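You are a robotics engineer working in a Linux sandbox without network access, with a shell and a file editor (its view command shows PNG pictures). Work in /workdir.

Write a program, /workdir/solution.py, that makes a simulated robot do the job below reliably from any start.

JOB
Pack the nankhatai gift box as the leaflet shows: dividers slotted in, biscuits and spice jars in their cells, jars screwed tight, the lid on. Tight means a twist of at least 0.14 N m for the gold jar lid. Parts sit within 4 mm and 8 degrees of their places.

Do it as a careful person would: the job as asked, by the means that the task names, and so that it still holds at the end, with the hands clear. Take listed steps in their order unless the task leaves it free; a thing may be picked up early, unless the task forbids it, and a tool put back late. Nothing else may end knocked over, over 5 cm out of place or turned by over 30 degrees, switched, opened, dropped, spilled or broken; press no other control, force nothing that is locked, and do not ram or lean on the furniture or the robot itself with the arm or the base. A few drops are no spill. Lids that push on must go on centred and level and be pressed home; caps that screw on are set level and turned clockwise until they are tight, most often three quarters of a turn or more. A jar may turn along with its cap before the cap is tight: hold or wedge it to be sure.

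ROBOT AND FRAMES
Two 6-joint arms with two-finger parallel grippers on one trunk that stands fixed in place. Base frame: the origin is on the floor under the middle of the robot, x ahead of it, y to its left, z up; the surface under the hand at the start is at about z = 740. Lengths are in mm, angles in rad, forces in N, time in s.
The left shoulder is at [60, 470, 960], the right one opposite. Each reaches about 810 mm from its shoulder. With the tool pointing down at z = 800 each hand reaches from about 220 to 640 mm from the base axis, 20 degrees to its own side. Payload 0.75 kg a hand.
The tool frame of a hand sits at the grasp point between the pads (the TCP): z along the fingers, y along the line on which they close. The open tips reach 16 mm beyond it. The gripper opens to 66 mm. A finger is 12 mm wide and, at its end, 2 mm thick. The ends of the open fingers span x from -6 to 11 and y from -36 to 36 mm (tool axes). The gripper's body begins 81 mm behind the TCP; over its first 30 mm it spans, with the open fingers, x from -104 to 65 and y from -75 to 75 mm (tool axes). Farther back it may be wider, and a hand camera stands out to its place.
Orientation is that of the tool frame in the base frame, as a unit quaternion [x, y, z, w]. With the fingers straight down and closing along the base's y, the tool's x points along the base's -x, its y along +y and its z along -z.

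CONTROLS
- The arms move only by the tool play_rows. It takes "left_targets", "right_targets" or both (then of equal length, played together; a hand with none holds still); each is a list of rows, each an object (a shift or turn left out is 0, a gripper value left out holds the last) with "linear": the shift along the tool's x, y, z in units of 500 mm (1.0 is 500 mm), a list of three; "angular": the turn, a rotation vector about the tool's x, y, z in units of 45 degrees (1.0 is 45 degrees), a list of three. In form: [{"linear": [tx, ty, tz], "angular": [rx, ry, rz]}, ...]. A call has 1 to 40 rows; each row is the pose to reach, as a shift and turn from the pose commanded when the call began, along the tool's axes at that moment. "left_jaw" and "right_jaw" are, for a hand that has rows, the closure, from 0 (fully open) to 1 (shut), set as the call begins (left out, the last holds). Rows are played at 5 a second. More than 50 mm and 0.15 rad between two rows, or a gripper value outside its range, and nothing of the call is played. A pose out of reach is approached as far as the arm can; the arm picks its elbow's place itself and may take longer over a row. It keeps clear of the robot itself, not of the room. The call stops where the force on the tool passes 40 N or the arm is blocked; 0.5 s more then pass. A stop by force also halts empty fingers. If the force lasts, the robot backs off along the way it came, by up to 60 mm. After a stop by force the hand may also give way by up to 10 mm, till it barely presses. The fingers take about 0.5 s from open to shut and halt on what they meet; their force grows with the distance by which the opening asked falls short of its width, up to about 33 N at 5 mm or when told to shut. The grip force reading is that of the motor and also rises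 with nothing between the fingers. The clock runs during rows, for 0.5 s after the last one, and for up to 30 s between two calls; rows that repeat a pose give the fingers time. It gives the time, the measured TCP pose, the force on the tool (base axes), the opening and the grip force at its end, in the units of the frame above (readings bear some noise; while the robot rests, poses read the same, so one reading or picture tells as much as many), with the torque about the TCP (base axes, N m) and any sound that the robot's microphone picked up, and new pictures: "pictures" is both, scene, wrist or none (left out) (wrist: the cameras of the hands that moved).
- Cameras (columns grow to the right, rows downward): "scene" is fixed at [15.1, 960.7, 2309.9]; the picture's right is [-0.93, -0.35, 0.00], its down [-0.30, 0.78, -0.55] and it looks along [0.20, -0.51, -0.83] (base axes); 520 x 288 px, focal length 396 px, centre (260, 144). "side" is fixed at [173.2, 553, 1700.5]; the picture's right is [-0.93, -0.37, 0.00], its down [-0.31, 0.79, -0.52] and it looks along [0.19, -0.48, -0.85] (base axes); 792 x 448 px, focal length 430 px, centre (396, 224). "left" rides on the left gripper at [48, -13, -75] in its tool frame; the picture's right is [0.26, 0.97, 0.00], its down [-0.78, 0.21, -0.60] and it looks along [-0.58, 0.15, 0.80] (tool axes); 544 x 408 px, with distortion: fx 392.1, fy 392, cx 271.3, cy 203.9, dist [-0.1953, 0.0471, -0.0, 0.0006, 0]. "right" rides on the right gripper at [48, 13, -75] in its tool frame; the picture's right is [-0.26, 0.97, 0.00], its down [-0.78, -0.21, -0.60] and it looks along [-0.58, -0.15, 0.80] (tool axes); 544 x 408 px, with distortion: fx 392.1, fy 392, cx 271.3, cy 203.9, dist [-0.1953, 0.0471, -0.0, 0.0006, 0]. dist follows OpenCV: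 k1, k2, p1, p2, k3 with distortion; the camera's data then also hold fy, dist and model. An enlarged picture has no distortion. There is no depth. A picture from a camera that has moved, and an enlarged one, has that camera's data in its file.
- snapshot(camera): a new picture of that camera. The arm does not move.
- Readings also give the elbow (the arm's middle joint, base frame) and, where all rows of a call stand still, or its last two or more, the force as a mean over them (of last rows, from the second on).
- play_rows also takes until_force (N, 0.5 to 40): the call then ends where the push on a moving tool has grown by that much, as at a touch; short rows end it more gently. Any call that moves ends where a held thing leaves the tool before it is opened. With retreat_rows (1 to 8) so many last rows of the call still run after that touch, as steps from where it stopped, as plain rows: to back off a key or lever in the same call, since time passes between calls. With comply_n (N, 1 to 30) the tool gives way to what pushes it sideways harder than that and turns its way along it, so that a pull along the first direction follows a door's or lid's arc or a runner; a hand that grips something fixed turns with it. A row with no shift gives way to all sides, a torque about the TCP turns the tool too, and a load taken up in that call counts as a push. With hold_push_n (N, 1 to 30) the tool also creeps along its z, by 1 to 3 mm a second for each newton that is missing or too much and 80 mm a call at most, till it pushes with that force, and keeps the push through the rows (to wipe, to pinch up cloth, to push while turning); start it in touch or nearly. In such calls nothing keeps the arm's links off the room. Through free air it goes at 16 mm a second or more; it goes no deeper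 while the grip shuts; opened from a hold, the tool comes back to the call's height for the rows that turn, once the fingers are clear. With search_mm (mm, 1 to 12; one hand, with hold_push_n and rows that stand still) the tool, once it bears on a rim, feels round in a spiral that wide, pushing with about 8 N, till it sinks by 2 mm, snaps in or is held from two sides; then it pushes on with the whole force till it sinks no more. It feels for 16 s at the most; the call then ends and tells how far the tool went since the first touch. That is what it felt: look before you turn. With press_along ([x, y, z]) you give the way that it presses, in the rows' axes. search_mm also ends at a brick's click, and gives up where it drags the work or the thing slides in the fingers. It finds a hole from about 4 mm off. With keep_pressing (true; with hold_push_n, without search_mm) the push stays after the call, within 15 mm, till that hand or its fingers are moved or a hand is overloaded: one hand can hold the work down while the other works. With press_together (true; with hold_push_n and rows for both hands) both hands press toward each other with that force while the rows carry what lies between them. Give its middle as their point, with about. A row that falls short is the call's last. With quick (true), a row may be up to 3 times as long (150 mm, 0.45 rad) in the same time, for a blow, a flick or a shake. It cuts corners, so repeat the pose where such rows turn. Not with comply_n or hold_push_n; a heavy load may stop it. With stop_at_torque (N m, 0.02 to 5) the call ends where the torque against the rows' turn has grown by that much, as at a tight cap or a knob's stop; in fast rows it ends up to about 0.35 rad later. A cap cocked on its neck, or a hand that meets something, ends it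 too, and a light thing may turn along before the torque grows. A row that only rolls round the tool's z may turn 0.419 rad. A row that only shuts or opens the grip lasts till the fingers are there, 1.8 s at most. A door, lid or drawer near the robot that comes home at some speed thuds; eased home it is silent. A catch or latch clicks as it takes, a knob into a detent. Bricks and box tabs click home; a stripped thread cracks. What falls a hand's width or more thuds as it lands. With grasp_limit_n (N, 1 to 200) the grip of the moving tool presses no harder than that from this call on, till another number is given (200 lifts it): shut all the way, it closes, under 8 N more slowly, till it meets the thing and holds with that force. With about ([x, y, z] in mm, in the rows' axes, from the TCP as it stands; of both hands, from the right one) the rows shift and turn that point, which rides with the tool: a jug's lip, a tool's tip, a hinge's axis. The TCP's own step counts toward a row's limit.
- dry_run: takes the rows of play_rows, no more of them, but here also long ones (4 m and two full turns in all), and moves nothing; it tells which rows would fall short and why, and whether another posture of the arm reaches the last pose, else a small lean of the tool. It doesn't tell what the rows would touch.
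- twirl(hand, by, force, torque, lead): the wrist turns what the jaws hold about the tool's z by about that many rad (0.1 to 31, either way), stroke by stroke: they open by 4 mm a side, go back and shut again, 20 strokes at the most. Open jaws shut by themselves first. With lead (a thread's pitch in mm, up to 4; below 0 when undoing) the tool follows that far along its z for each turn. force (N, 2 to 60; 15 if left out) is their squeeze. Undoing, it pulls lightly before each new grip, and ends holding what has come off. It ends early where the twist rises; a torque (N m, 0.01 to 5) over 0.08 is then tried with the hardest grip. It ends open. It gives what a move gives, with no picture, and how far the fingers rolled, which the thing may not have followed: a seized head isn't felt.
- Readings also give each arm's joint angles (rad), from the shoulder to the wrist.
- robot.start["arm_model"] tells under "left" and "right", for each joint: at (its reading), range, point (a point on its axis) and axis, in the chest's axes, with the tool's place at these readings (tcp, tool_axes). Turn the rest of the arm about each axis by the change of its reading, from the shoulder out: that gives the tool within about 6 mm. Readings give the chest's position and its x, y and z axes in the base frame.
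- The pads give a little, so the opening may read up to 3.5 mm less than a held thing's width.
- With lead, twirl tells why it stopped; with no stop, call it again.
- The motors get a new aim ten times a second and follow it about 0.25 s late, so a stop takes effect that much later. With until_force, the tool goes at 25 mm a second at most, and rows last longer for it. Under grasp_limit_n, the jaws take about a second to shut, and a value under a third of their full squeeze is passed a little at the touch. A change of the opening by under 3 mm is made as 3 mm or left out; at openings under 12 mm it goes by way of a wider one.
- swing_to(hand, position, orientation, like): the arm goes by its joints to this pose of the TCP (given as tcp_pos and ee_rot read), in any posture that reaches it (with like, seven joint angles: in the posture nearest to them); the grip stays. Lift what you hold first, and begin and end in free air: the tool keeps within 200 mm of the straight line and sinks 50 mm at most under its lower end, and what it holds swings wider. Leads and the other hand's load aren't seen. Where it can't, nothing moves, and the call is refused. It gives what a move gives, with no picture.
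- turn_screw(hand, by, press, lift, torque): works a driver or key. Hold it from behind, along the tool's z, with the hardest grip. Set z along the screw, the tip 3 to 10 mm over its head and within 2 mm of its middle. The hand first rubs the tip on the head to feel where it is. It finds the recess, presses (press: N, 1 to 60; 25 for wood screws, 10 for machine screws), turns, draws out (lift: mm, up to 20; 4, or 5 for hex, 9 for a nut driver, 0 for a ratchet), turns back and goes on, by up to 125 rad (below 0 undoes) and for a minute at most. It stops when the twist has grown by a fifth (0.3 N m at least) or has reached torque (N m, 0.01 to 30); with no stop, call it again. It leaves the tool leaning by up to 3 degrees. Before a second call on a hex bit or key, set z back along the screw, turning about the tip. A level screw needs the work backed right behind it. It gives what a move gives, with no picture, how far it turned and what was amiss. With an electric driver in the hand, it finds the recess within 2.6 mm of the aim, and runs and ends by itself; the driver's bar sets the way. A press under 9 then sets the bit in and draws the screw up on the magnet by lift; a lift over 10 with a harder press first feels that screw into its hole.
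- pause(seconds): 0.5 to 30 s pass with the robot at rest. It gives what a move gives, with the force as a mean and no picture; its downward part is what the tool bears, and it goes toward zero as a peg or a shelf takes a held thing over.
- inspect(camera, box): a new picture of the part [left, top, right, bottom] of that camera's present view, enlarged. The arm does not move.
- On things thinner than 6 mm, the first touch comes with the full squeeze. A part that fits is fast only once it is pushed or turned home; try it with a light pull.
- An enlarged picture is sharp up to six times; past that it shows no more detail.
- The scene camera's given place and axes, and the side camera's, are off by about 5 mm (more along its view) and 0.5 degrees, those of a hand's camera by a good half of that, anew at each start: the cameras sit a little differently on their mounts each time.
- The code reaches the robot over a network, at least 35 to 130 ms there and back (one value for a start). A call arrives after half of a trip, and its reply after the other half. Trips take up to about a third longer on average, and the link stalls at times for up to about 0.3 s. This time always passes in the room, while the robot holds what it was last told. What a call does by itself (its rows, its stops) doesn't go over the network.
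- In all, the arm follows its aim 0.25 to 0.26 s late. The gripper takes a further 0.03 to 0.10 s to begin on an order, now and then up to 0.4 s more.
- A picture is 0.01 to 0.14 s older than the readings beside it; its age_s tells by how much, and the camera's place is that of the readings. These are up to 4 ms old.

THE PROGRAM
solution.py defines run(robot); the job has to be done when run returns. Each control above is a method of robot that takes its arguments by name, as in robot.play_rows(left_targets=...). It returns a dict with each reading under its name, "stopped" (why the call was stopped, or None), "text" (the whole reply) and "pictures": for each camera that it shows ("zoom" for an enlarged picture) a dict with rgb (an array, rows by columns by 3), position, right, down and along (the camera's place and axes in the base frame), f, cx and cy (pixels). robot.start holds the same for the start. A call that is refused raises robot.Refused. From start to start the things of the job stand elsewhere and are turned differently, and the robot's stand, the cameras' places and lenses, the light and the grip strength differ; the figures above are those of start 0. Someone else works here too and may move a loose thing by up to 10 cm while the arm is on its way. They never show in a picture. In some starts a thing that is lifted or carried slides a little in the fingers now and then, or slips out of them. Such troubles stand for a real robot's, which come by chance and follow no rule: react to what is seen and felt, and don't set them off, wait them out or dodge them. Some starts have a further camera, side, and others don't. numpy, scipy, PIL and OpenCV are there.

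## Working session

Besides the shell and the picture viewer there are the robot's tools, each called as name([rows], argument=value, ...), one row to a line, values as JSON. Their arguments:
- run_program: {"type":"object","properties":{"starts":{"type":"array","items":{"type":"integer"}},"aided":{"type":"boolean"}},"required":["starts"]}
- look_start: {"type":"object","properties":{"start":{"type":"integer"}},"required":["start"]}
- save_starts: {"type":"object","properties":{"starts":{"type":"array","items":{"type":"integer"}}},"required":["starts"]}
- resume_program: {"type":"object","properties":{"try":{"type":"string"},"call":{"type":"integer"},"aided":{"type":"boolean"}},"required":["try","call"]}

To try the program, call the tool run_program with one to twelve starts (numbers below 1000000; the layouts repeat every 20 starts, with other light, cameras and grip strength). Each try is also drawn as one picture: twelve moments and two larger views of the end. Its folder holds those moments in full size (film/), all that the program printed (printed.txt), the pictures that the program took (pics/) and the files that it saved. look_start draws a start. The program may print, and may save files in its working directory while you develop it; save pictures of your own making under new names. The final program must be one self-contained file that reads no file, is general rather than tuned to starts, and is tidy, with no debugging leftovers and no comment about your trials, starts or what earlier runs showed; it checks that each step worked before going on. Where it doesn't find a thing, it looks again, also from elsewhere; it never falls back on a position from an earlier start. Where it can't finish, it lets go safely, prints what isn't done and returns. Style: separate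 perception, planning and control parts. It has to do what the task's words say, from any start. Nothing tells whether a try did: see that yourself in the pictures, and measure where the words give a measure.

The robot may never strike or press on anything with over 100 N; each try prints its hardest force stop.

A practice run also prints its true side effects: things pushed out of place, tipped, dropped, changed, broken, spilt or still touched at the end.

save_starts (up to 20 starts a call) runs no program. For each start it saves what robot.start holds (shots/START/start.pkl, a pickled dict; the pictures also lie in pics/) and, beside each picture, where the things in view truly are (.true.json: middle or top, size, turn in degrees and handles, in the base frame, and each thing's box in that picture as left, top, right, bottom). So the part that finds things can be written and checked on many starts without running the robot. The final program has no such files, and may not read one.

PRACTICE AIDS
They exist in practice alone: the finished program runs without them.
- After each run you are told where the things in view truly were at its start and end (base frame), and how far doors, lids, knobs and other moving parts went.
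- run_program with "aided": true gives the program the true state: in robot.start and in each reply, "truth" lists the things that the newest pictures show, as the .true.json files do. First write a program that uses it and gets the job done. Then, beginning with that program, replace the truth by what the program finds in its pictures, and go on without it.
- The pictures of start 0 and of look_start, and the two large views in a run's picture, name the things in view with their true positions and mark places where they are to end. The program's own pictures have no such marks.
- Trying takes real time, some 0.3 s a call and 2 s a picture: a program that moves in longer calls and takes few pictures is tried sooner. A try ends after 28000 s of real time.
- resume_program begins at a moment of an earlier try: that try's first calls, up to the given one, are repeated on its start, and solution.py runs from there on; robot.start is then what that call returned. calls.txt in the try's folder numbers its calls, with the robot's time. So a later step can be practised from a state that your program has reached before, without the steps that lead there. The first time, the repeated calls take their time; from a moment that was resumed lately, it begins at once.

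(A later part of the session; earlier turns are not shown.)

View /workdir/v/o.png

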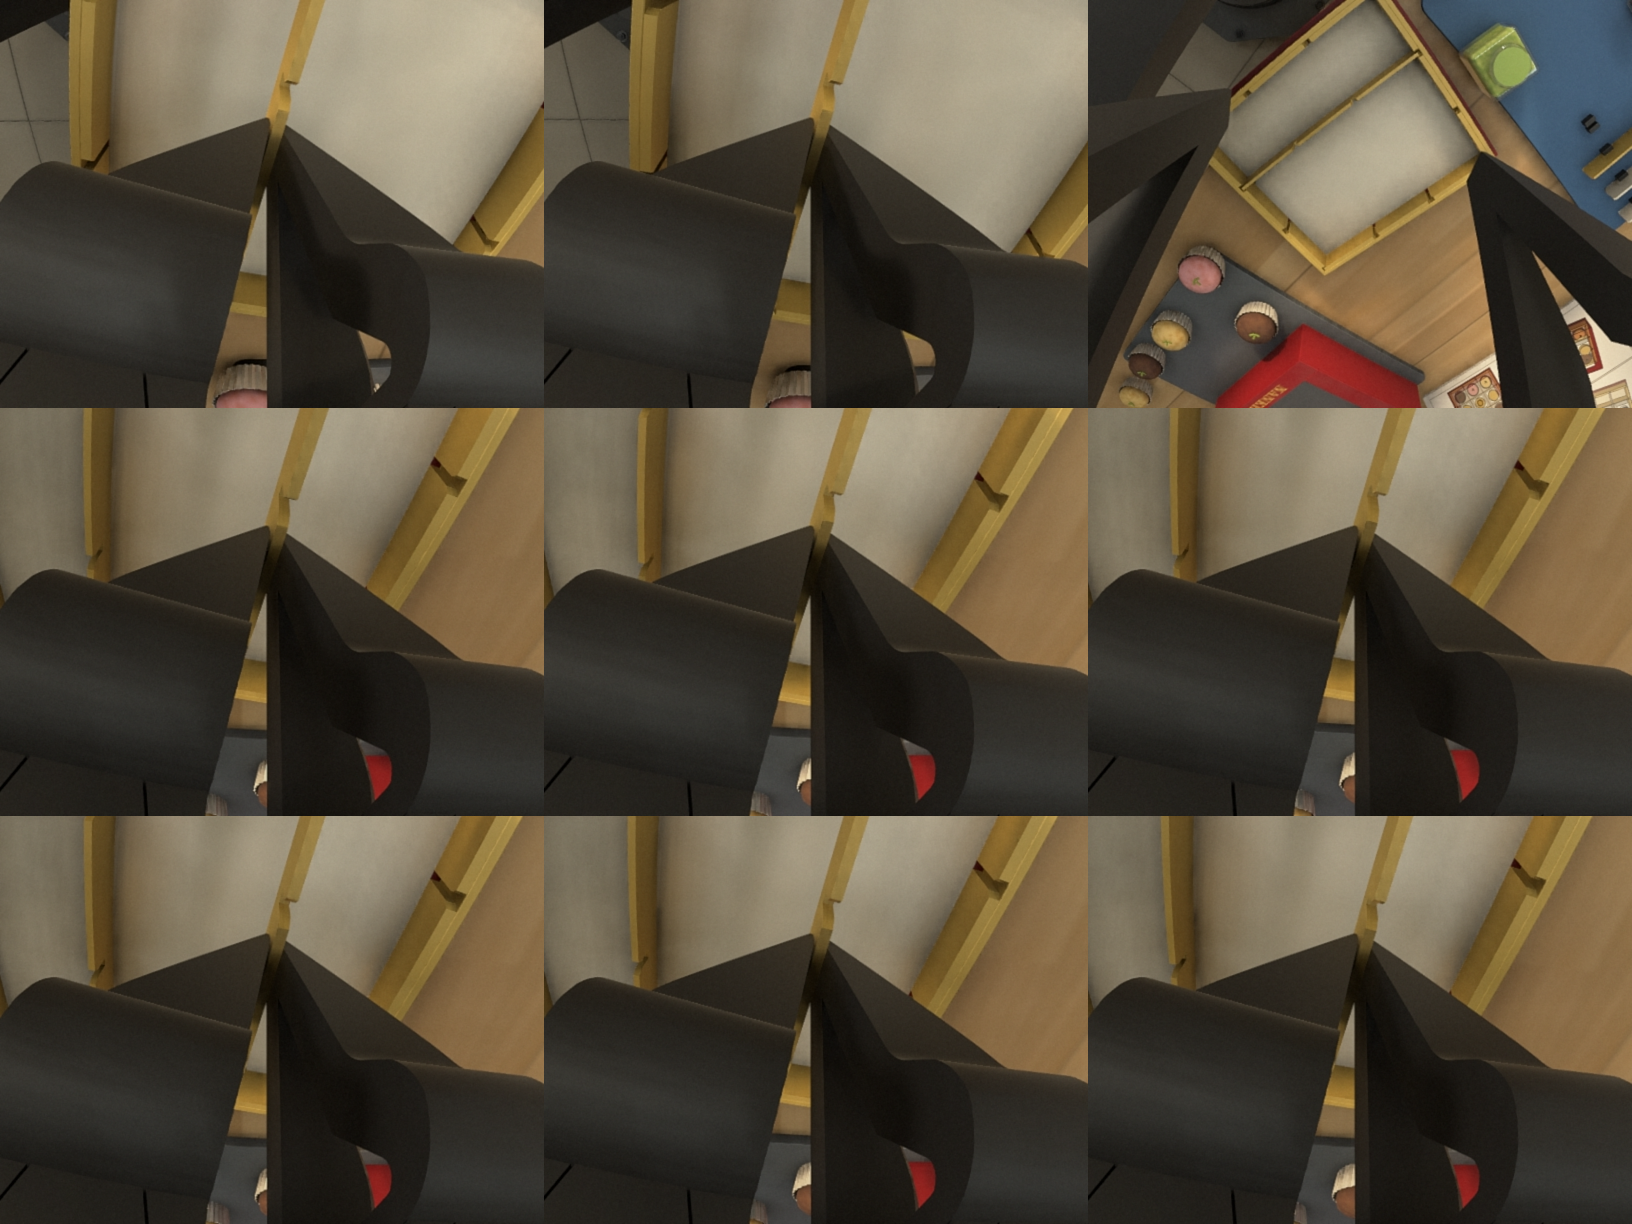

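```bash
cd /workdir && cat src/c_parts.py
```

```text
# =============================================================================
# Perception: the shapes of the parts (each part's origin is the middle of its foot)
# =============================================================================

TABLE = 740.0
BOX_FOOT = np.array([106.0, 98.5])      # half sizes; x is the box's long way
BOX_OUTER = np.array([100.5, 93.0])
BOX_INNER = np.array([92.5, 85.0])
BOX_FLOOR, BOX_RIM = 6.3, 27.0
GROOVE_AT = np.array([31.25, 28.75])
GROOVE_HALF = 1.65

GOLD, WOOD, WHITE, RED = np.array([[0.13, 0.69, 0], [0.24, 0.37, 0], [0, 0.09, 0], [1.3, -0.1, 0]])
DARKER = np.array([0, 0, -0.35])


def walls():
    """For each side of a rectangle: its axis, its outward normal and its direction."""
    return [(axis, sign * np.eye(3)[axis], np.eye(3)[1 - axis]) for axis in (0, 1) for sign in (1, -1)]


def box_outline(eye):
    out = Outline(norm(eye) / 45)
    for axis, normal, along in walls():
        inner, outer, foot, groove = BOX_INNER[axis], BOX_OUTER[axis], BOX_FOOT[axis], GROOVE_AT[1 - axis]
        side = eye @ normal

        def edge(offset, height, a, b, across, step):
            base = offset * normal + height * EZ
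            out.line(base + a * along, base + b * along, across, step)

        end = BOX_INNER[1 - axis] - 3
        for a, b in ((-end, -groove - 5), (5 - groove, groove - 5), (groove + 5, end)):
            edge(inner, BOX_FLOOR if side < inner else BOX_RIM, a, b, -normal, WHITE - GOLD)
            if side < inner - 25:
                edge(inner, BOX_RIM, a, b, -normal - EZ, DARKER)
        end = BOX_OUTER[1 - axis] - 2
        covered = (outer - side) * (BOX_RIM - BOX_FLOOR) / max(eye[2] - BOX_RIM, 1.0)
        if side > outer:
            edge(outer, BOX_FLOOR, -end, end, normal, RED - GOLD)
        elif covered < foot - outer - 2:
            edge(outer, BOX_RIM, -end, end, normal, RED - GOLD)
        elif covered > foot - outer + 1:
            edge(outer, BOX_RIM, -end, end, normal, WOOD - GOLD)
        if side > outer + 25:
            edge(outer, BOX_RIM, -end, end, normal - EZ, DARKER)
        if side < inner - 25:
            for at, lip in itertools.product((-groove, groove), (-1, 1)):
                base = inner * normal + (at + lip * GROOVE_HALF) * along
                out.line(base + (BOX_FLOOR + 2) * EZ, base + (BOX_RIM - 4) * EZ, -lip * along, DARKER, 2.5)
    return out


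DIVIDER_HALF, DIVIDER_TOP = 1.25, 21.0


def divider_outline(eye, length, notch_at, notches_up):
    """The long edges and, where the face is seen, the ends and the notches' lips (sought lengthwise)."""
    out = Outline(norm(eye) / 45)
    side, end = np.copysign(1, eye[1]) * EY, length / 2
    near, far, top = side * DIVIDER_HALF, -side * DIVIDER_HALF, DIVIDER_TOP * EZ
    for a, b in ((4 - end, -notch_at - 5), (5 - notch_at, notch_at - 5), (notch_at + 5, end - 4)):
        out.line(a * EX + far + top, b * EX + far + top, EZ - side, ANY)
        out.line(a * EX + near + top, b * EX + near + top, side - EZ, DARKER)
        out.line(a * EX + near, b * EX + near, side - EZ, ANY)
    for sign in (-1, 1) if abs(eye[1]) > 0.22 * eye[2] else ():
        base = sign * end * EX + (far if sign * eye[0] > end else near)
        out.line(base + 4 * EZ, base + 17 * EZ, sign * EX, ANY, 1.5, np.cross(EX, eye))
        for lip in (-1, 1):
            base = (sign * notch_at + lip * GROOVE_HALF) * EX + near + (12 if notches_up else 4) * EZ
            out.line(base, base + 5 * EZ, -lip * EX, ANY, 1.5, np.cross(EX, eye))
    return out


def fallen_divider_outline(eye, length, notch_at, notches_up):
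    """The border of the face that lies on top."""
    out = Outline(norm(eye) / 45)
    middle = np.copysign(DIVIDER_HALF, eye[1]) * EY + DIVIDER_TOP / 2 * EZ
    end, up = length / 2, EZ if notches_up else -EZ
    for a, b in ((4 - end, -notch_at - 5), (5 - notch_at, notch_at - 5), (notch_at + 5, end - 4)):
        for side in (EZ, -EZ):
            edge = middle + DIVIDER_TOP / 2 * side
            out.line(edge + a * EX, edge + b * EX, side, ANY)
    for way in (EX, -EX):
        out.line(middle + end * way - 7 * EZ, middle + end * way + 7 * EZ, way, ANY, 1.5)
        for lip in (-1, 1):
            base = middle + notch_at * way + lip * GROOVE_HALF * EX
            out.line(base + 1.5 * up, base + 7.5 * up, -lip * EX, ANY, 1.5)
    return out


JAR_HALF, JAR_SHOULDER, JAR_TOP, JAR_NECK, JAR_DISC = 23.0, 30.0, 44.0, 16.7, 14.5
FILL_HALF, FILL_TOP, FILL_ROUNDING = 20.6, 28.0, 2.5


def filling_outline(eye, neck_radius, neck_heights):
    """The spice that fills a jar's body, where the neck doesn't hide it and the glass doesn't bend the view."""
    out = Outline()
    half, high = FILL_HALF - FILL_ROUNDING, FILL_TOP - FILL_ROUNDING
    for normal in RADIAL[::12]:
        along = np.cross(EZ, normal)
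        top = half * normal + np.outer(np.arange(-15, 16, 3), along) + high * EZ
        passing = [norm((top + FILL_ROUNDING * normal + (eye - top) * (z - high) / (eye[2] - high))[:, :2])
                   for z in neck_heights]
        out.contour(eye, top[np.min(passing, 0) > neck_radius + 1], normal, EZ, FILL_ROUNDING)
        if 0 < eye @ normal - half < 0.4 * (eye[2] - high):
            out.add(top + 3.7 * normal + FILL_ROUNDING * EZ, along, normal, ANY)
        if norm(eye[:2]) > 0.4 * eye[2]:
            corner = half * (normal + along) + np.outer(np.linspace(12, high - 1, 5), EZ)
            out.contour(eye, corner, normal, along, FILL_ROUNDING)
    return out


def jar_outline(eye):
    out = filling_outline(eye, JAR_DISC, [JAR_TOP - 2])
    out.ring(JAR_DISC, JAR_TOP, ANY)
    return out


def fallen_jar_outline(eye):
    """The contours of the filling and of the neck, and the disc in the neck where it is seen."""
    out = Outline()
    filling = Block(pose(16.5 * EZ), np.array([FILL_HALF, FILL_HALF, 13.5]))
    for first, second in itertools.combinations(np.vstack([np.eye(3), -np.eye(3)]), 2):
        along = np.cross(first, second)
        if along.any() and abs(unit(eye) @ along) < 0.8:
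            core = (filling.half - FILL_ROUNDING) * (first + second + np.outer(np.linspace(-0.85, 0.85, 9), along))
            out.contour(eye, apply(filling.pose, core), first, second, FILL_ROUNDING)
    for side in np.outer([1, -1], unit(np.cross(EZ, eye))):
        neck = JAR_NECK * side + np.outer(np.linspace(34, JAR_TOP - 2, 7), EZ)
        out.add(neck[~filling.cuts(eye, neck)], EZ, side, ANY)
    if abs(eye[2] - JAR_TOP) > 0.15 * norm(eye):
        hidden = filling.cuts(eye, JAR_DISC * RADIAL + JAR_TOP * EZ)
        out.ring(JAR_DISC, JAR_TOP, ANY, np.flatnonzero(~hidden)[::2])
    return out


CAP_RADIUS, CAP_INSIDE, CAP_BEVEL, CAP_TOP = 21.0, 18.0, 11.1, 12.0
CAP_SET_ON, CAP_TIGHT = 37.7, 35.5      # the height of the cap's foot on its jar


def cap_outline(eye):
    out = Outline()
    near = RADIAL @ eye > CAP_RADIUS + 0.2 * eye[2]
    out.ring(CAP_RADIUS - 0.1, CAP_BEVEL, ANY, ~near)
    out.ring(CAP_RADIUS, CAP_BEVEL, DARKER, near)
    out.ring(CAP_RADIUS, 0.3, ANY, near)
    return out


def upturned_cap_outline(eye):
    """The rim of a cap that lies open side up, and the dark wall within it on the far side."""
    out = Outline()
    near, far = RADIAL @ eye > CAP_RADIUS + 0.2 * eye[2], RADIAL @ eye < CAP_INSIDE - 0.15 * eye[2]
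    out.ring(CAP_RADIUS - 0.3, CAP_TOP, ANY, slice(0, None, 2))
    out.ring(CAP_RADIUS, 0.9, ANY, np.flatnonzero(near)[::2])
    out.ring(CAP_INSIDE, CAP_TOP, -DARKER, far)
    out.ring(CAP_INSIDE, 3.0, DARKER, far)
    return out


def capped_jar_outline(eye, height):
    out = filling_outline(eye, CAP_RADIUS, [height, height + CAP_TOP])
    out.include(cap_outline, pose(height * EZ), eye)
    return out


CASE_RADIUS, CASE_INSIDE, CASE_FOOT, CASE_RIM, BISCUIT_TOP = 24.5, 23.4, 21.2, 20.7, 33.0
DOME, DOME_MIDDLE = np.array([21.8, 21.8, 14.0]), 20.0 * EZ


def dome_contour(eye):
    """The dome's contour (points, along, across), and how far out the lines of sight to it pass the rim's height."""
    sight = (eye - DOME_MIDDLE) / DOME
    axis, near = unit(sight), 1 / norm(sight)
    first = unit(np.cross(axis, EX + 0.1 * EY))
    radial = RADIAL[:, :2] @ [first, np.cross(axis, first)]
    points = (near * axis + np.sqrt(1 - near ** 2) * radial) * DOME + DOME_MIDDLE
    at_rim = norm((points + (eye - points) * ((CASE_RIM - points[:, 2:]) / (eye[2] - points[:, 2:])))[:, :2])
    return np.array([points, unit(np.cross(axis, radial) * DOME), unit(radial / DOME)]), at_rim


def biscuit_outline(eye):
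    """The biscuit's dome, the rim of its paper case beyond a dark gap, and the case's foot."""
    out = Outline()
    dome, at_rim = dome_contour(eye)
    out.add(*dome[:, at_rim < CASE_INSIDE - 0.5], DARKER)
    out.add(*dome[:, (at_rim > CASE_INSIDE + 1.5) & (dome[0, :, 2] > CASE_RIM)], ANY)
    rim = (CASE_INSIDE * RADIAL + CASE_RIM * EZ - DOME_MIDDLE) / DOME
    way = unit((eye - DOME_MIDDLE) / DOME - rim)
    nearest = np.maximum(-(rim * way).sum(1), 0)[:, None]
    out.ring(CASE_INSIDE, CASE_RIM, -DARKER, norm(rim + nearest * way) > 1.04)
    out.ring(CASE_FOOT, 0, ANY, RADIAL @ eye > CASE_FOOT + 0.35 * eye[2])
    return out


def fallen_biscuit_outline(eye):
    """The contour of the paper case, out to the crests of its pleats, and of the dome where it sticks out."""
    out, foot, height = Outline(2.0), CASE_FOOT + 0.5, CASE_RIM - 1.5
    facing = RADIAL @ eye > foot + (CASE_RADIUS - foot) * eye[2] / height
    out.ring(foot, 0, ANY, facing | (eye[2] < 0))
    out.ring(CASE_RADIUS, height, ANY, facing | (eye[2] > 0.75 * norm(eye)))
    for radial in RADIAL[facing != np.roll(facing, 1)]:
        out.line(foot * radial, CASE_RADIUS * radial + height * EZ, radial, ANY)
    dome, at_rim = dome_contour(eye)
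    out.add(*dome[:, (dome[0, :, 2] > height) & ((eye[2] > height) | (at_rim > CASE_RADIUS + 1))], ANY)
    return out


LID_HALF, LID_WINDOW = np.array([105.5, 98.0]), np.array([79.5, 72.0])
LID_WALL, LID_TOP = 3.8, 55.0
KNOB_RADIUS, KNOB_TOP = 12.0, 76.0
WINDOW_HAZE = 2.0   # by how much the window weakens the contrasts of what lies under it
REDDER = np.array([0.9, -0.1, 0])


def lid_outline(eye):
    out = Outline(norm(eye) / 60)
    for axis, normal, along in walls():
        def edge(offset, height, end, across, step):
            base = offset * normal + height * EZ
            out.line(base - end * along, base + end * along, across, step)

        outer, end = LID_HALF[axis], LID_HALF[1 - axis] - 4
        if eye @ normal > outer:
            edge(outer, 0, end, normal - EZ, -REDDER)
        else:
            edge(outer, LID_TOP, end, normal, -REDDER)
        if eye @ normal > outer + 25:
            edge(outer, LID_TOP, end, normal - EZ, DARKER)
        if eye @ normal > -LID_WINDOW[axis]:
            edge(LID_WINDOW[axis], LID_TOP, LID_WINDOW[1 - axis] - 4, normal, REDDER)
        foot = (outer - LID_WALL) * normal + np.outer(np.arange(-90, 91, 1.5 * out.spacing), along)
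        at_window = foot + (eye - foot) * LID_TOP / eye[2]
        out.add(foot[np.all(abs(at_window[:, :2]) < LID_WINDOW - 2, 1)], along, normal, ANY)
    out.ring(KNOB_RADIUS - 2, KNOB_TOP, ANY, slice(0, None, 2))
    return out


def lid_frame(at):
    """The blocks of the lid that can't be seen through."""
    blocks = LID.blocks(at)[1:]
    for axis, normal, along in walls():
        for width, height in ((LID_WALL, LID_TOP), ((LID_HALF - LID_WINDOW)[axis], 2)):
            middle = normal * (LID_HALF[axis] - width / 2) + (LID_TOP - height / 2) * EZ
            half = abs(normal) * width / 2 + along * LID_HALF[1 - axis] + height / 2 * EZ
            blocks.append(Block(at @ pose(middle), half))
    return blocks


FINGER = np.array([[16, -3, 9, 2], [-50, -29, 29, 28], [-70, -22, 22, 24]])   # z; back, front, thickness
PAD, PAD_HALF = np.array([2.0, 0, 10]), 6.0     # the middle of the fingers' ends, in the tool frame
FINGER_END = PAD + PAD_HALF * EZ


def finger_points(gap, sign, levels=FINGER[:, 0], across=2):
    """Points on one finger, a wedge that widens from its tip, in the tool frame."""
    sections = [[np.interp(-z, -FINGER[:, 0], column) for column in FINGER.T] for z in levels]
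    return np.vstack([grid(np.linspace(back, front, across), sign * (gap / 2 + np.array([0, thickness])), [z])
                      for z, back, front, thickness in sections])


@dataclass(eq=False)
class Shape:
    outline: callable
    solids: list    # (half sizes, foot, top, rounding) of the blocks that it fills
    middle: float   # the height at which its colour is seen
    turns: int      # how many ways round it looks the same
    proof: float    # the share of its outline that has to match before it counts as found
    standing: np.ndarray = None     # of a part that has fallen over: the standing part's frame in this one
    handicap: float = 0.0           # by how much its share counts for less than that of the standing part

    @property
    def is_fallen(self):
        return self.standing is not None

    @property
    def top(self):
        return self.solids[-1][2]

    @property
    def length(self):
        return 2 * self.solids[0][0][0]

    @property
    def is_strip(self):
        return self.length > 10 * self.solids[0][0][1]

    @property
    def alike(self):
        """The turns that leave it looking the same."""
        return flat_pose(0, 0, 0, np.arange(self.turns) * 2 * np.pi / self.turns)

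    def nearest(self, at, other):
        """Of the poses that look like this one, the one nearest to the other."""
        return min(at @ self.alike, key=lambda turned: norm(difference(turned, other)))

    def is_clear(self, fit):
        return fit.good(min(self.proof, 0.55), 15)

    def credit(self, fit):
        return fit.share - self.handicap - 4 * self.is_fallen / max(fit.seen, 1)

    def blocks(self, at):
        return [Block(at @ pose((0, 0, (foot + top) / 2)), np.r_[half, (top - foot) / 2], rounding)
                for half, foot, top, rounding in self.solids]

    def screens(self, at):
        """What of it may hide an edge from a camera; a divider is too thin."""
        if self is LID:
            return lid_frame(at)
        return [] if self in DIVIDERS else self.blocks(at)


def disc(radius, foot, top):
    return (radius, radius), foot, top, radius


def divider_shape(length, notch_at, notches_up):
    return Shape(lambda eye: divider_outline(eye, length, notch_at, notches_up),
                 [((length / 2, DIVIDER_HALF), 0, DIVIDER_TOP, 0)], 14, 2, 0.62)


def capped_jar_shape(height):
    return Shape(lambda eye: capped_jar_outline(eye, height),
                 [JAR.solids[0], disc(CAP_RADIUS, height, height + CAP_TOP)], 35, 4, 0.5)


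LONG, SHORT = divider_shape(192, GROOVE_AT[0], True), divider_shape(177, GROOVE_AT[1], False)
DIVIDERS = LONG, SHORT
JAR = Shape(jar_outline, [((JAR_HALF, JAR_HALF), 0, JAR_SHOULDER, 3), disc(18, JAR_SHOULDER, JAR_TOP)], 35, 4, 0.5)
CLOSED_JAR, TIGHT_JAR = capped_jar_shape(CAP_SET_ON), capped_jar_shape(CAP_TIGHT)
CAP = Shape(cap_outline, [disc(CAP_RADIUS, 0, CAP_TOP)], CAP_TOP, 24, 0.6)
BISCUIT = Shape(biscuit_outline, [disc(CASE_RADIUS, 0, 24), disc(17, 24, BISCUIT_TOP)], 24, 24, 0.4)
LID = Shape(lid_outline, [(LID_HALF, 0, LID_TOP, 0), disc(KNOB_RADIUS, LID_TOP, KNOB_TOP)], LID_TOP, 2, 0.55)


def fallen_shape(outline, standing, half, top, turns=1):
    """A part that has fallen over counts as another shape, with its origin under its middle.

    Its few and plain edges match much else too, hence the handicap.
    """
    def seen_lying(eye):
        out = Outline()
        out.include(outline, standing, eye)
        return out
    return Shape(seen_lying, [(half, 0, top, 0)], top / 2, turns, 0.62, standing, 0.18)


def flat_divider(length, notch_at, notches_up):
    return fallen_shape(lambda eye: fallen_divider_outline(eye, length, notch_at, notches_up),
                        pose((0, -DIVIDER_TOP / 2, DIVIDER_HALF), rot_x(-np.pi / 2)),
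                        (length / 2, DIVIDER_TOP / 2), 2 * DIVIDER_HALF)


def tipped(outline, waist, tilt, turns=1):
    """A jar or a biscuit, tipped by so many degrees about the point at this height on its axis."""
    standing = pose(JAR_HALF * EZ, rot_y(tilt * DEG)) @ pose(-waist * EZ)
    return fallen_shape(outline, standing, (JAR_HALF, JAR_HALF), 2 * JAR_HALF, turns)


FALLEN = {LONG: [flat_divider(LONG.length, GROOVE_AT[0], True)],
          SHORT: [flat_divider(SHORT.length, GROOVE_AT[1], False)],
          JAR: [tipped(fallen_jar_outline, 17, *way) for way in ((90, 1), (180, JAR.turns))],
          CAP: [replace(CAP, outline=upturned_cap_outline, standing=pose(CAP_TOP * EZ, rot_y(np.pi)), handicap=-0.33)],
          BISCUIT: [tipped(fallen_biscuit_outline, 13, *way) for way in ((80, 1), (125, 1), (180, BISCUIT.turns))]}


def box_blocks(box):
    thickness = BOX_OUTER - BOX_INNER
    blocks = [Block(box @ pose(BOX_FLOOR / 2 * EZ), np.r_[BOX_FOOT, BOX_FLOOR / 2])]
    for axis, normal, along in walls():
        half = abs(normal) * thickness[axis] / 2 + along * BOX_OUTER[1 - axis] + BOX_RIM / 2 * EZ
        blocks.append(Block(box @ pose(normal * (BOX_OUTER[axis] - thickness[axis] / 2) + BOX_RIM / 2 * EZ), half))
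    return blocks


@dataclass(eq=False)
class Colour:
    tones: list     # one or more looks
    spread: tuple

    def likeness(self, values):
        return np.exp(-0.5 * np.min([(((values - look) / self.spread) ** 2).sum(-1) for look in self.tones], 0))


@dataclass(eq=False)
class Kind:
    name: str
    shape: Shape
    colour: Colour


LONG_DIVIDER = Kind("long divider", LONG, Colour([(0.13, 0.65, -0.7)], (0.15, 0.3, 0.8)))
SHORT_DIVIDER = Kind("short divider", SHORT, Colour([(0, 0.05, -0.5)], (0.12, 0.13, 0.8)))
SAFFRON = Kind("saffron jar", JAR, Colour([(0.6, 0.42, -0.62)], (0.16, 0.16, 0.5)))
PISTACHIO = Kind("pistachio jar", JAR, Colour([(-0.18, 0.56, -0.58)], (0.1, 0.2, 0.5)))
CLOVE = Kind("clove jar", JAR, Colour([(0.05, 0.04, -1.02)], (0.06, 0.09, 0.4)))
JAR_CAP = Kind("jar lid", CAP, Colour([(0.14, 0.74, -0.38), (0.06, 0.58, -0.1), (0, 0.38, 0.08)], (0.06, 0.12, 0.3)))
COCOA = Kind("cocoa biscuit", BISCUIT, Colour([(0.28, 0.22, -1.1)], (0.07, 0.1, 0.4)))
ROSE = Kind("rose biscuit", BISCUIT, Colour([(0.31, 0.02, -0.4), (0.16, 0.1, -0.1)], (0.07, 0.08, 0.35)))
CARDAMOM = Kind("cardamom biscuit", BISCUIT, Colour([(0.13, 0.47, -0.4), (0.03, 0.5, -0.15)], (0.045, 0.08, 0.3)))
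BOX_LID = Kind("box lid", LID, Colour([(1.1, -0.1, -1.2)], (0.5, 0.3, 0.8)))

MAT = 8.0
TABLE_TOP = Colour([(0.15, 0.31, -0.25)], (0.06, 0.07, 0.4))
MATS = Colour([(-0.31, -0.26, -0.65)], (0.13, 0.14, 0.5)), Colour([(-0.06, -0.02, -0.88)], (0.045, 0.06, 0.3))
PAPER = Colour([(0, 0.05, -0.1)], (0.06, 0.08, 0.3))
SHADED_GOLD = Colour([(0.18, 0.95, -0.85)], (0.1, 0.3, 0.5))
EMPTY_CELL = Colour([(0, 0.1, -0.3)], (0.06, 0.08, 0.3))
```

```bash
cd /workdir && cat src/f_scene.py
```

```text
# =============================================================================
# Perception: what is known of the table, and what the leaflet asks for
# =============================================================================

@dataclass(eq=False)
class Step:
    """One thing to do. The leaflet orders the stages; within one, any order will do."""
    stage: int
    name: str
    kind: Kind              # of the part to put in; None where a jar is to be screwed tight
    place: np.ndarray       # the part's pose in the box
    jar: "Step" = None      # for a jar's lid: the step that packs the jar


def leaflet():
    def packing(stage, kind, x, y, yaw=0.0):
        return Step(stage, f"{kind.name} in its place", kind, flat_pose(x, y, BOX_FLOOR, yaw))

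    columns, row = (-62.5, 0.0, 62.5), 57.5
    dividers = [packing(1, LONG_DIVIDER, 0, side * GROOVE_AT[1]) for side in (1, -1)]
    dividers += [packing(2, SHORT_DIVIDER, side * GROOVE_AT[0], 0, np.pi / 2) for side in (1, -1)]
    jars = [packing(3, kind, x, 0) for kind, x in zip((SAFFRON, PISTACHIO, CLOVE), columns)]
    caps = [Step(4, f"lid on the {jar.kind.name}", JAR_CAP, shifted(jar.place, CAP_SET_ON * EZ), jar) for jar in jars]
    twists = [Step(5, f"{cap.jar.kind.name} screwed tight", None, cap.place, cap.jar) for cap in caps]
    biscuits = [packing(6, kind, x, side * row) for side in (1, -1)
                for kind, x in zip((COCOA, ROSE, CARDAMOM)[::side], columns)]
    return dividers + jars + caps + twists + biscuits + [packing(7, BOX_LID, 0, 0)]


STEPS = leaflet()
UPRIGHT_READING = flat_pose(0, 0, 0, -np.pi / 2)    # of the box's two like poses, the one nearer to this counts
# A jar that is still open and its loose lid have more leeway, for the jar is set right when it is screwed tight.
LEEWAY = {JAR: (11, 3, 20), CLOSED_JAR: (11, 3, 25), CAP: (7, 3, 13), TIGHT_JAR: (2.7, 3, 5.5), BISCUIT: (2.6, 3, 6)}
KINDS = [BOX_LID] + list(dict.fromkeys(step.kind for step in STEPS[:-1] if step.kind))


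@dataclass(eq=False)
class Thing:
    kind: Kind
    pose: np.ndarray
    packed: Step = None     # the step that it has fulfilled
    shape: Shape = None     # a jar's shape tells how far its lid has come

    def __post_init__(self):
        self.shape = self.shape or self.kind.shape

    @property
    def middle(self):
        return apply(self.pose, self.shape.middle * EZ)

    @property
    def is_capped(self):
        return self.shape in (CLOSED_JAR, TIGHT_JAR)

    @property
    def play(self):
        """How far it may be from where it was packed, along and about its own axes."""
        return [1, 0.7, 2, 0.003, 0.03, 0.01] if self.shape in DIVIDERS else [1.5, 1.5, 0.1, 0.001, 0.001, 0.04]

    def blocks(self):
        return self.shape.blocks(self.pose)

    def covers(self, point, margin=0.0):
        return self.blocks()[0].aside(point) < margin


class Scene:
    """The box, the parts and what else stands on the table."""
    TABLE_BLOCK = Block(pose((600, 0, TABLE - 100)), np.array([600.0, 1200, 100]))
    UNKNOWN = Block(pose((600, 0, TABLE)), np.array([600.0, 1200, 85]))
    FARTHEST = 735.0    # no hand can take what lies farther ahead

    def __init__(self):
        self.box = None
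        self.things = []
        self.traces = []    # where things were before they went missing
        self.misses = []    # the kinds and places of all things that weren't there on a closer look
        self.upset = set()  # the kinds of which a thing may have fallen over
        self.hand = []      # the blocks of a hand that holds a part out to the other
        self.failed_holds = []      # the tool's poses on the box where it didn't get hold of the wall
        self.edges, self.fixtures = None, [self.UNKNOWN]

    def obstacles(self, *without):
        blocks = [block for thing in self.things if thing not in without for block in thing.blocks()] + self.hand
        return [self.TABLE_BLOCK] + self.fixtures + blocks + ([] if self.box is None else box_blocks(self.box))

    def loose(self, kind=None):
        return [thing for thing in self.things if not thing.packed and kind in (None, thing.kind)]

    def packed(self):
        return [thing for thing in self.things if thing.packed]

    def packed_for(self, step):
        return next((thing for thing in self.things if thing.packed is step), None)

    def is_done(self, step):
        thing = self.packed_for(step.jar or step)
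        wanted = (CLOSED_JAR, TIGHT_JAR) if step.kind else (TIGHT_JAR,)
        return thing is not None and (not step.jar or thing.shape in wanted)

    def to_do(self):
        return [step for step in STEPS if not self.is_done(step)]

    def allows(self, step):
        """Whether all that the leaflet puts before this step is done."""
        return all(other.stage >= step.stage for other in self.to_do())

    def missing(self, kind):
        """How many things of this kind are neither known nor used up."""
        known = [thing for thing in self.things if thing.kind is kind or kind is JAR_CAP and thing.is_capped]
        return sum(step.kind is kind for step in STEPS) - len(known)

    def in_box(self, thing):
        return inverse(self.box) @ thing.pose

    def is_inside(self, thing):
        return np.all(abs(self.in_box(thing)[:2, 3]) < BOX_OUTER)

    def is_covered(self, jar):
        """Whether a loose lid hides this open jar."""
        return jar.shape is JAR and any(cap.shape is CAP and cap.covers(jar.middle) for cap in self.things)

    def place_for(self, step):
        """Where the step's part belongs, in the box's frame; a cap follows its jar."""
        jar = step.jar and self.packed_for(step.jar)
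        return flat_pose(*self.in_box(jar)[:2, 3], step.place[2, 3]) if jar else step.place

    def move_box(self, seen):
        """Takes the box, with all that is in it, to where it has been seen."""
        box = flat_pose(*seen[:2, 3], TABLE, yaw_of(seen))
        for thing in self.things:
            if thing.packed or self.is_inside(thing):
                thing.pose = box @ self.in_box(thing)
        self.box = box

    def screens(self):
        return [block for thing in self.things for block in thing.shape.screens(thing.pose)]

    def screens_near(self, thing, *without):
        near = [other for other in self.things if other not in (thing, *without) and other.shape is not LID
                and other.covers(thing.middle, 120)]
        walls_too = box_blocks(self.box)[1:] if thing.shape is not LID else []
        return [block for other in near for block in other.blocks()] + walls_too + self.hand

    def outline(self, eye):
        """The outline of the box with the dividers that are in it."""
        out = box_outline(eye)
        for thing in self.packed():
            if thing.shape in DIVIDERS:
                out.include(thing.shape.outline, thing.packed.place, eye)
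        return out

    def refit_box(self, picture, leeway=3.5, weakest=0.33):
        """Brings the box's pose up to date if the picture shows it within this leeway, and tells whether it does.

        One stretch of its walls looks much like another, so edges of both directions have to match.
        """
        fit = fit_outline([picture], self.outline, self.box, [5, 5, 1, 0.004, 0.004, 0.05], (20, 12, 6, 3, 2),
                          self.screens())
        is_seen = fit.good(0.45, 30) and fit.weakest >= weakest and norm((fit.pose - self.box)[:2, 3]) < leeway
        if is_seen:
            self.move_box(fit.pose)
        return is_seen

    def refit(self, thing, picture, spread, *without):
        """Brings a thing's pose up to date if the picture shows it clearly, and gives the fit."""
        near, far = (fit_outline([picture], thing.shape.outline, thing.pose, spread, reaches,
                                 self.screens_near(thing, *without), axes=thing.pose[:3, :3])
                     for reaches in ((4, 2), (14, 8, 4, 2)))
        fit = far if far.merit > 1.25 * near.merit else near
        if thing.shape.is_clear(fit):
            thing.pose = squared_up(picture, fit.pose) if thing.shape is TIGHT_JAR else fit.pose
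        return fit

    def shapes_of(self, kind):
        return [kind.shape] + FALLEN.get(kind.shape, []) * (kind in self.upset)

    def refind(self, thing, pictures):
        """Brings a loose thing's pose up to date if the pictures show it about where it was, and tells whether so."""
        spot, found = flat_pose(*thing.middle, yaw_of(thing.pose)), []
        for shape in [thing.shape] if thing.is_capped else self.shapes_of(thing.kind):
            fit = fit_resting(pictures, shape, spot, self.supports(shape, thing.middle), self.screens_near(thing))
            if shape.is_clear(fit) and shape.credit(fit) > 0.4 and self.can_rest(shape, fit.pose):
                found.append((shape.credit(fit), shape, shape.nearest(fit.pose, thing.pose)))
        if found:
            _, thing.shape, thing.pose = max(found, key=lambda sighting: sighting[0])
        return bool(found)

    def shows(self, picture, thing):
        """Whether the picture shows a packed thing's colour, and not that of what lies under it."""
        pixels = picture.project(apply(thing.pose, thing.shape.top * EZ + 8 * RADIAL))
        seen = np.median(sample(picture.tones, pixels[None])[0], 0)
        under = thing.packed.jar.kind.colour if thing.packed.jar else EMPTY_CELL
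        return picture.shows(pixels).all() and thing.kind.colour.likeness(seen) > under.likeness(seen)

    def misfit(self, thing, step):
        """How far the thing is from the step's place: aside, in height and in angle."""
        places, at = self.place_for(step) @ thing.shape.alike, self.in_box(thing)
        off = apply(at, thing.shape.middle * EZ) - apply(places[0], thing.shape.middle * EZ)
        askew = min(norm(difference(at, place)[3:]) for place in places) if thing.shape.turns < 24 else tilt_of(at)
        return np.array([norm(off[:2]), abs(off[2]), askew / DEG])

    def is_in_place(self, thing):
        return np.all(self.misfit(thing, thing.packed) < LEEWAY.get(thing.shape, (3.3, 3, 6)))

    def is_in_cell(self, thing, step):
        """Whether a part stands on the floor of its cell, so that a nudge will set it right."""
        return (thing.shape in (TIGHT_JAR, BISCUIT) and tilt_of(thing.pose) < 8 * DEG
                and np.all(self.misfit(thing, step) < (10, 4, 45)))

    def lose(self, thing):
        self.things.remove(thing)
        self.traces.append(np.r_[thing.middle[:2], TABLE])
        self.misses.append((thing.kind, thing.middle))
        self.upset.add(thing.kind)

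    def is_vacant(self, point, shape):
        """Whether a thing may be found here. What has fallen may lie across walls and parts of another build."""
        tall = [block for block in self.fixtures if block.half[2] > MAT]
        tall += [] if shape.is_fallen else box_blocks(self.box)[1:]
        rivals = [thing for thing in self.things if not shape.is_fallen or thing.shape.is_strip == shape.is_strip]
        return (beyond_table(self.edges, point) < 0 and point[0] < self.FARTHEST
                and all(block.aside(point) > 10 for block in tall)
                and not any(thing.covers(point, 8) for thing in rivals))

    def supports(self, shape, point):
        """The heights of what a thing may stand on at this point."""
        if box_blocks(self.box)[0].aside(point) < 0:
            return [TABLE + BOX_FLOOR]
        aside = min((block.aside(point) for block in self.fixtures if block.half[2] < MAT), default=np.inf)
        return [TABLE] * bool(aside > -8) + [TABLE + MAT] * bool(aside < shape.length / 2 + 8)

    def can_rest(self, shape, at):
        """Whether a thing can lie at this pose; what seems to float or to be sunk is a thing of another kind."""
        supports = self.supports(shape, at[:3, 3])
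        heaped = shape.is_fallen or box_blocks(self.box)[0].aside(at[:3, 3]) < (LID_HALF[0] if shape is LID else 15)
        return min(supports) - 6 < at[2, 3] < max(supports) + 6 + JAR_TOP * heaped

    def spots(self, kind, shape, pictures, area):
        """The likeliest places of what is missing of this kind.

        After a fall, a biscuit may show only its paper case and a cap may look darker.
        """
        colours = [kind.colour] + [PAPER] * (shape in FALLEN[BISCUIT])
        for colour in colours + [SHADED_GOLD] * (kind in self.upset & {JAR_CAP}):
            spots = [spot for spot in spots_of(shape, colour, pictures, area)
                     if self.is_vacant(spot[:3, 3], shape) and clearest(pictures, spot[:3, 3], 1)]
            yield from spots[:self.missing(kind) + (7 if colour is PAPER else 4)]

    def take_stock(self, pictures, area=WORK_AREA):
        """Finds the parts that are neither packed nor known already; the clearest sightings count first."""
        found = []
        for kind in filter(self.missing, KINDS):
            for shape, spot in [(shape, spot) for shape in self.shapes_of(kind)
                                for spot in self.spots(kind, shape, pictures, area)]:
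                point = spot[:3, 3]
                screens = self.screens_near(Thing(kind, spot, shape=shape))
                fit = fit_resting(clearest(pictures, point, 4), shape, spot, self.supports(shape, point), screens)
                doubts = sum(missed is kind and norm(place - point) < 25 for missed, place in self.misses)
                is_seen = fit.good(shape.proof * (0.85 + 0.15 * doubts), 70 if shape.is_fallen else 20)
                if is_seen and self.can_rest(shape, fit.pose):
                    score = shape.credit(fit) / kind.shape.proof - 0.3 * doubts
                    found.append((score, Thing(kind, fit.pose, shape=shape)))
        for _, thing in sorted(found, key=lambda sighting: -sighting[0]):
            if self.missing(thing.kind) and self.is_vacant(thing.middle, thing.shape):
                self.things.append(thing)


def pinched(hold, planned):
    """The tool's pose on a thing once the pads have closed: square to it and midway."""
    axis = unit(planned[:3, 1] * [1, 1, 0])
    rotation, pad = aligning(hold[:3, 1], axis) @ hold[:3, :3], apply(hold, PAD)
    return pose(pad - axis * (axis @ pad) - rotation @ PAD, rotation)


def refit_hold(picture, tool, shape, hold):
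    """The tool's pose on what it holds, as the picture shows it. The thing may have slid or swung between the pads."""
    def fit(spread, reaches, swing=0 * EX):
        start = tool @ pose(PAD, turn(swing)) @ pose(-PAD) @ inverse(hold)
        return fit_outline([picture], shape.outline, tool @ inverse(hold), spread, reaches, (), start, tool[:3, :3])

    spin = 0.02 if shape is LID else 0.005
    swings = [0 * EX, 0.14 * EY, -0.14 * EY] + [0.07 * EZ, -0.07 * EZ] * (shape is LID)
    near = fit([0.6, 0.4, 0.4, 0.003, 0.003, spin], (4, 2))
    far = max((fit([4, 0.7, 4, 0.01, 0.1, 2 * spin], (14, 8, 4, 2), swing) for swing in swings),
              key=lambda candidate: candidate.merit)
    best = far if far.merit > 1.4 * near.merit and far.share > 0.78 else near
    return inverse(best.pose) @ tool if best.good(0.5, 12) else hold
```

```bash
cd /workdir && cat b.sh lg.sh; cat sub.py; cat src/b_vision.py
```

```text
#!/bin/bash
# ./b.sh [run call [limit [extra.py]]]: development build;  ./b.sh final
cd /workdir
if [ "$1" = final ]; then ./build.sh a_geom b_vision c_parts d_find e_calib f_scene g_plan h_arm i_job; exit; fi
./build.sh a_geom b_vision c_parts d_find e_calib f_scene g_plan h_arm i_job dev
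[ -n "$1" ] && sed -i "s/^RESUME=None/RESUME=('$1',$2)/" solution.py
[ -n "$3" ] && sed -i "s/^LIMIT=999/LIMIT=$3/" solution.py
[ -n "$4" ] && cat $4 >> solution.py
exit 0
#!/bin/bash
# lg.sh run from to : compact log between two patterns
sed -n "/$2/,/$3/p" runs/$1/dev.txt | grep -v "in box.*moved \[ *-\?0\.[0-9]* *-\?0\.[0-9]* *\]  $" | grep -v " sight " | sed 's/^ *//; s/ gap [0-9.]*$//; s/the commanded pose.*//' | cut -c1-${4:-170}
import os; os.chdir('/workdir')
def sub(f,a,b,n=1):
    f='src/'+[x for x in os.listdir('src') if x.startswith(f) and x.endswith('.py')][0]
    s=open(f).read(); assert s.count(a)>=1,(f,a); assert n==0 or s.count(a)==1,('many',f,a); open(f,'w').write(s.replace(a,b))
def between(f,a,b,new):
    f='src/'+[x for x in os.listdir('src') if x.startswith(f) and x.endswith('.py')][0]
    s=open(f).read(); i=s.index(a); j=s.index(b,i) if b else len(s); open(f,'w').write(s[:i]+new+s[j:])


# =============================================================================
# Perception: pictures and the fitting of outlines to them
# =============================================================================

def tones(rgb):
    """Redness, yellowness and brightness as logarithms: their steps don't depend on the light."""
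    log = np.log(np.asarray(rgb, np.float32) + 4)
    return np.stack([log[..., 0] - log[..., 1], log[..., 1] - log[..., 2], log.mean(-1)], -1)


def sample(image, pixels):
    grid = pixels.reshape(len(pixels), -1, 2).astype(np.float32)
    out = cv2.remap(image, grid, None, cv2.INTER_LINEAR, borderMode=cv2.BORDER_REPLICATE)
    return out.reshape(pixels.shape[:-1] + image.shape[2:])


class Picture:
    """A picture with the true pose of its camera and a mask of what the fingers hide."""

    def __init__(self, shot, camera, cast=np.zeros(3, np.float32)):
        self.camera = camera
        self.rgb = shot["rgb"].astype(np.float32)
        self.tones = tones(cv2.GaussianBlur(self.rgb, (0, 0), 0.7)) - cast
        self.size = np.array(self.rgb.shape[1::-1])
        self.focal = np.array([shot["f"], shot.get("fy", shot["f"])])
        self.centre = np.array([shot["cx"], shot["cy"]]) - 0.5
        self.dist = np.array(shot.get("dist", np.zeros(5)))
        self.hidden = np.zeros(self.rgb.shape[:2], np.uint8)

    def project(self, points):
        local = (np.asarray(points, float) - self.camera[:3, 3]) @ self.camera[:3, :3]
        flat = local[..., :2] / np.maximum(local[..., 2:], 1.0)
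        x, y = flat[..., 0], flat[..., 1]
        k1, k2, p1, p2, k3 = self.dist
        r2 = np.minimum(x * x + y * y, 1.5)
        gain = 1 + r2 * (k1 + r2 * (k2 + r2 * k3))
        bent = np.stack([x * gain + 2 * p1 * x * y + p2 * (r2 + 2 * x * x),
                         y * gain + 2 * p2 * x * y + p1 * (r2 + 2 * y * y)], -1)
        return bent * self.focal + self.centre

    def shows(self, pixels, margin=3):
        inside = np.all((pixels > margin) & (pixels < self.size - 1 - margin), -1)
        index = np.clip(pixels, 0, self.size - 1).astype(int)
        return inside & (self.hidden[index[..., 1], index[..., 0]] == 0)

    def hide(self, points, margin=3):
        """Masks the convex body with these corners."""
        hull = cv2.convexHull(np.clip(self.project(points), -4000, 4000).astype(np.int32))
        cv2.fillConvexPoly(self.hidden, hull, 1)
        cv2.polylines(self.hidden, [hull], True, 1, 2 * margin)


ANY = np.zeros(3)
ROUGHNESS = 0.45
RADIAL = np.array([rot_z(angle)[:, 0] for angle in np.arange(48) * np.pi / 24])


class Outline:
    """Points on a part's visible edges, in its own frame.

    Each has the edge's direction, the way across it and the step in tones that is
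    expected that way (zero where any step will do).
    """

    def __init__(self, spacing=6.0):
        self.rows, self.spacing = [], np.clip(spacing, 2.0, 6.0)

    def add(self, points, along, across, step):
        self.rows.append(np.stack(np.broadcast_arrays(points, along, across, step), 1).astype(float))

    def line(self, a, b, across, step, spacing=None, along=None):
        count = max(2, int(round(norm(b - a) / (spacing or self.spacing))))
        points = a + np.outer((np.arange(count) + 0.5) / count, b - a)
        self.add(points, unit(b - a if along is None else along), across, step)

    def ring(self, radius, height, step, keep=slice(None)):
        """A level circle; keep picks some of its points."""
        self.add(radius * RADIAL[keep] + height * EZ, np.cross(EZ, RADIAL[keep]), RADIAL[keep], step)

    def contour(self, eye, core, first, second, rounding):
        """What stands out against the background of a rounded edge between two square faces."""
        core, first, second = np.broadcast_arrays(core, first, second)
        along = np.cross(first, second)
        normal = unit(np.cross(along, core - eye))
        a, b = (normal * first).sum(1), (normal * second).sum(1)
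        keep = a * b > 0
        normal = (normal * np.sign(a)[:, None])[keep]
        self.add(core[keep] + rounding * normal, along[keep], normal, ANY)

    def include(self, outline, at, eye):
        """Adds the outline of another part that has this pose in this one's frame."""
        self.add(*outline(apply(inverse(at), eye)).arrays(at))

    def arrays(self, part_pose):
        rows = np.concatenate(self.rows)
        rotation = part_pose[:3, :3].T
        return apply(part_pose, rows[:, 0]), rows[:, 1] @ rotation, rows[:, 2] @ rotation, rows[:, 3]


@dataclass
class Block:
    """A cuboid, with rounded upright edges, that stands for a thing in checks of sight and clearance."""
    pose: np.ndarray
    half: np.ndarray
    rounding: float = 0.0

    def cuts(self, eye, points):
        """Which lines of sight from the eye to the points pass through the block."""
        local = inverse(self.pose)
        start = apply(local, eye)
        way = apply(local, points) - start
        way = np.where(abs(way) < 1e-6, 1e-6, way)
        a, b = (-self.half - start) / way, (self.half - start) / way
        enter, leave = np.minimum(a, b).max(1), np.maximum(a, b).min(1)
        return (enter < leave) & (leave > 0) & (enter < 1 - 1.0 / norm(way))

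    def aside(self, points):
        """How far the points lie beside the block, whatever their height; below 0 within it."""
        flat = abs((points - self.pose[:3, 3]) @ self.pose[:3, :2]) - self.half[:2] + self.rounding
        return norm(np.maximum(flat, 0)) + np.minimum(flat.max(-1), 0) - self.rounding

    def distance(self, points):
        side, above = self.aside(points), abs((points - self.pose[:3, 3]) @ self.pose[:3, 2]) - self.half[2]
        return np.hypot(np.maximum(side, 0), np.maximum(above, 0)) + np.minimum(np.maximum(side, above), 0)

    def faces(self, spacing):
        """Points all over its top and its bottom."""
        xs, ys = (np.linspace(-half, half, int(2 * half / spacing) + 2) for half in self.half[:2])
        return apply(self.pose, grid(xs, ys, (-self.half[2], self.half[2])))


def find_edges(picture, pixels, normals, steps, reach):
    """Distance along each normal to the best edge within reach pixels, and whether there is one."""
    offsets = np.arange(-reach - 3, reach + 3.01, 0.5)
    sideways = np.stack([normals[:, 1], -normals[:, 0]], 1)
    grid = (pixels[:, None, None] + offsets[None, :, None, None] * normals[:, None, None]
            + np.array([-1, 0, 1])[None, None, :, None] * sideways[:, None, None])
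    profile = sample(picture.tones, grid).mean(2)
    change = profile[:, 6:] - profile[:, :-6]
    size = (steps ** 2).sum(1)[:, None]
    strength = np.where(size > 0, (change * steps[:, None]).sum(2) / np.maximum(size, 1e-6),
                        norm(change * [3.5, 3.5, 2.5]))[:, 3:-3]
    near = offsets[6:-6]
    peak = strength >= ndimage.maximum_filter1d(strength, 5, axis=1)
    best = (np.minimum(strength, 1.2) * peak * (1 - 0.4 * (near / (reach + 1)) ** 2)).argmax(1)
    rows = np.arange(len(pixels))
    colours = sample(picture.rgb, grid).mean(2)[rows[:, None], best[:, None] + np.arange(1, 12)]
    span = colours[:, -1] - colours[:, 0]
    mix = ((colours - colours[:, :1]) * span[:, None]).sum(2) / ((span ** 2).sum(1)[:, None] + 1e-6)
    distance = near[best] + 2.75 - 0.5 * np.clip(mix, 0, 1).sum(1)
    found = (strength[rows, best] > 0.3) & picture.shows(pixels + distance[:, None] * normals, 2)
    return distance, found


@dataclass
class Fit:
    """A part's fitted pose, the information behind it and how much of its outline matched."""
    pose: np.ndarray
    information: np.ndarray
    matched: int
    seen: int
    weakest: float  # the share that matched among the edges across the level direction in which it is least

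    @property
    def share(self):
        return self.matched / max(self.seen, 1)

    @property
    def merit(self):
        return self.matched * self.share

    def good(self, share, count):
        return self.share >= share and self.matched >= count


def edge_equations(picture, outline, part_pose, reach, blocks):
    """Linear equations for the nudge that lays the outline on the picture's edges, and which have found an edge.

    Their unit, and that of reach, is a pixel or the outlines' own roughness, whichever is larger.
    """
    eye = picture.camera[:3, 3]
    points, along, across, steps = outline(apply(inverse(part_pose), eye)).arrays(part_pose)
    pixels = picture.project(points)
    seen = picture.shows(pixels)
    for block in blocks:
        seen &= ~block.cuts(eye, points)
    if not seen.any():
        return np.zeros((0, 6)), np.zeros(0), np.zeros(0, bool)
    points, along, across, steps, pixels = (a[seen] for a in (points, along, across, steps, pixels))
    slope = (picture.project(points[:, None] + 0.1 * np.eye(3)) - pixels[:, None]) * 10
    tangent = unit(np.einsum("ni,nij->nj", along, slope))
    normals = np.stack([-tangent[:, 1], tangent[:, 0]], 1)
    normals *= np.where(np.einsum("ni,nij,nj->n", across, slope, normals) < 0, -1, 1)[:, None]
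    grain = max(1.0, ROUGHNESS * picture.focal[0] / np.median(norm(points - eye)))
    distance, found = find_edges(picture, pixels, normals, steps, round(reach * grain))
    gain = np.einsum("nij,nj->ni", slope, normals) / grain
    return np.hstack([gain, np.cross(points - part_pose[:3, 3], gain)]), distance / grain, found


def fit_outline(pictures, outline, guess, spread, reaches=(10, 6, 3, 2), blocks=(), start=None, axes=np.eye(3)):
    """Fits a part's pose to pictures. spread (mm, rad, along these axes) says how far it may be from the guess."""
    frame = np.kron(np.eye(2), axes)
    prior = frame / np.square(spread) @ frame.T
    current = guess if start is None else start
    for reach in reaches:
        parts = [edge_equations(p, outline, current, reach, blocks) for p in pictures]
        gain, distance, found = map(np.concatenate, zip(*parts))
        off, step = difference(current, guess), np.zeros(6)
        for scale in np.geomspace(reach, max(0.5, reach / 6), 6):
            weight = found / (1 + ((distance - gain @ step) / scale) ** 2) / max(1.0, scale ** 2)
            information = (gain.T * weight) @ gain
            step = np.linalg.solve(information + prior, (gain.T * weight) @ distance - prior @ off)
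        current = nudged(current, step)
    matches, ways = found & (abs(distance - gain @ step) < 1.2), unit(gain[:, :2])
    shares = np.linalg.eigvals(np.linalg.solve(ways.T @ ways + 2 * np.eye(2), ways[matches].T @ ways[matches]))
    return Fit(current, information, int(matches.sum()), len(found), shares.real.min())
```

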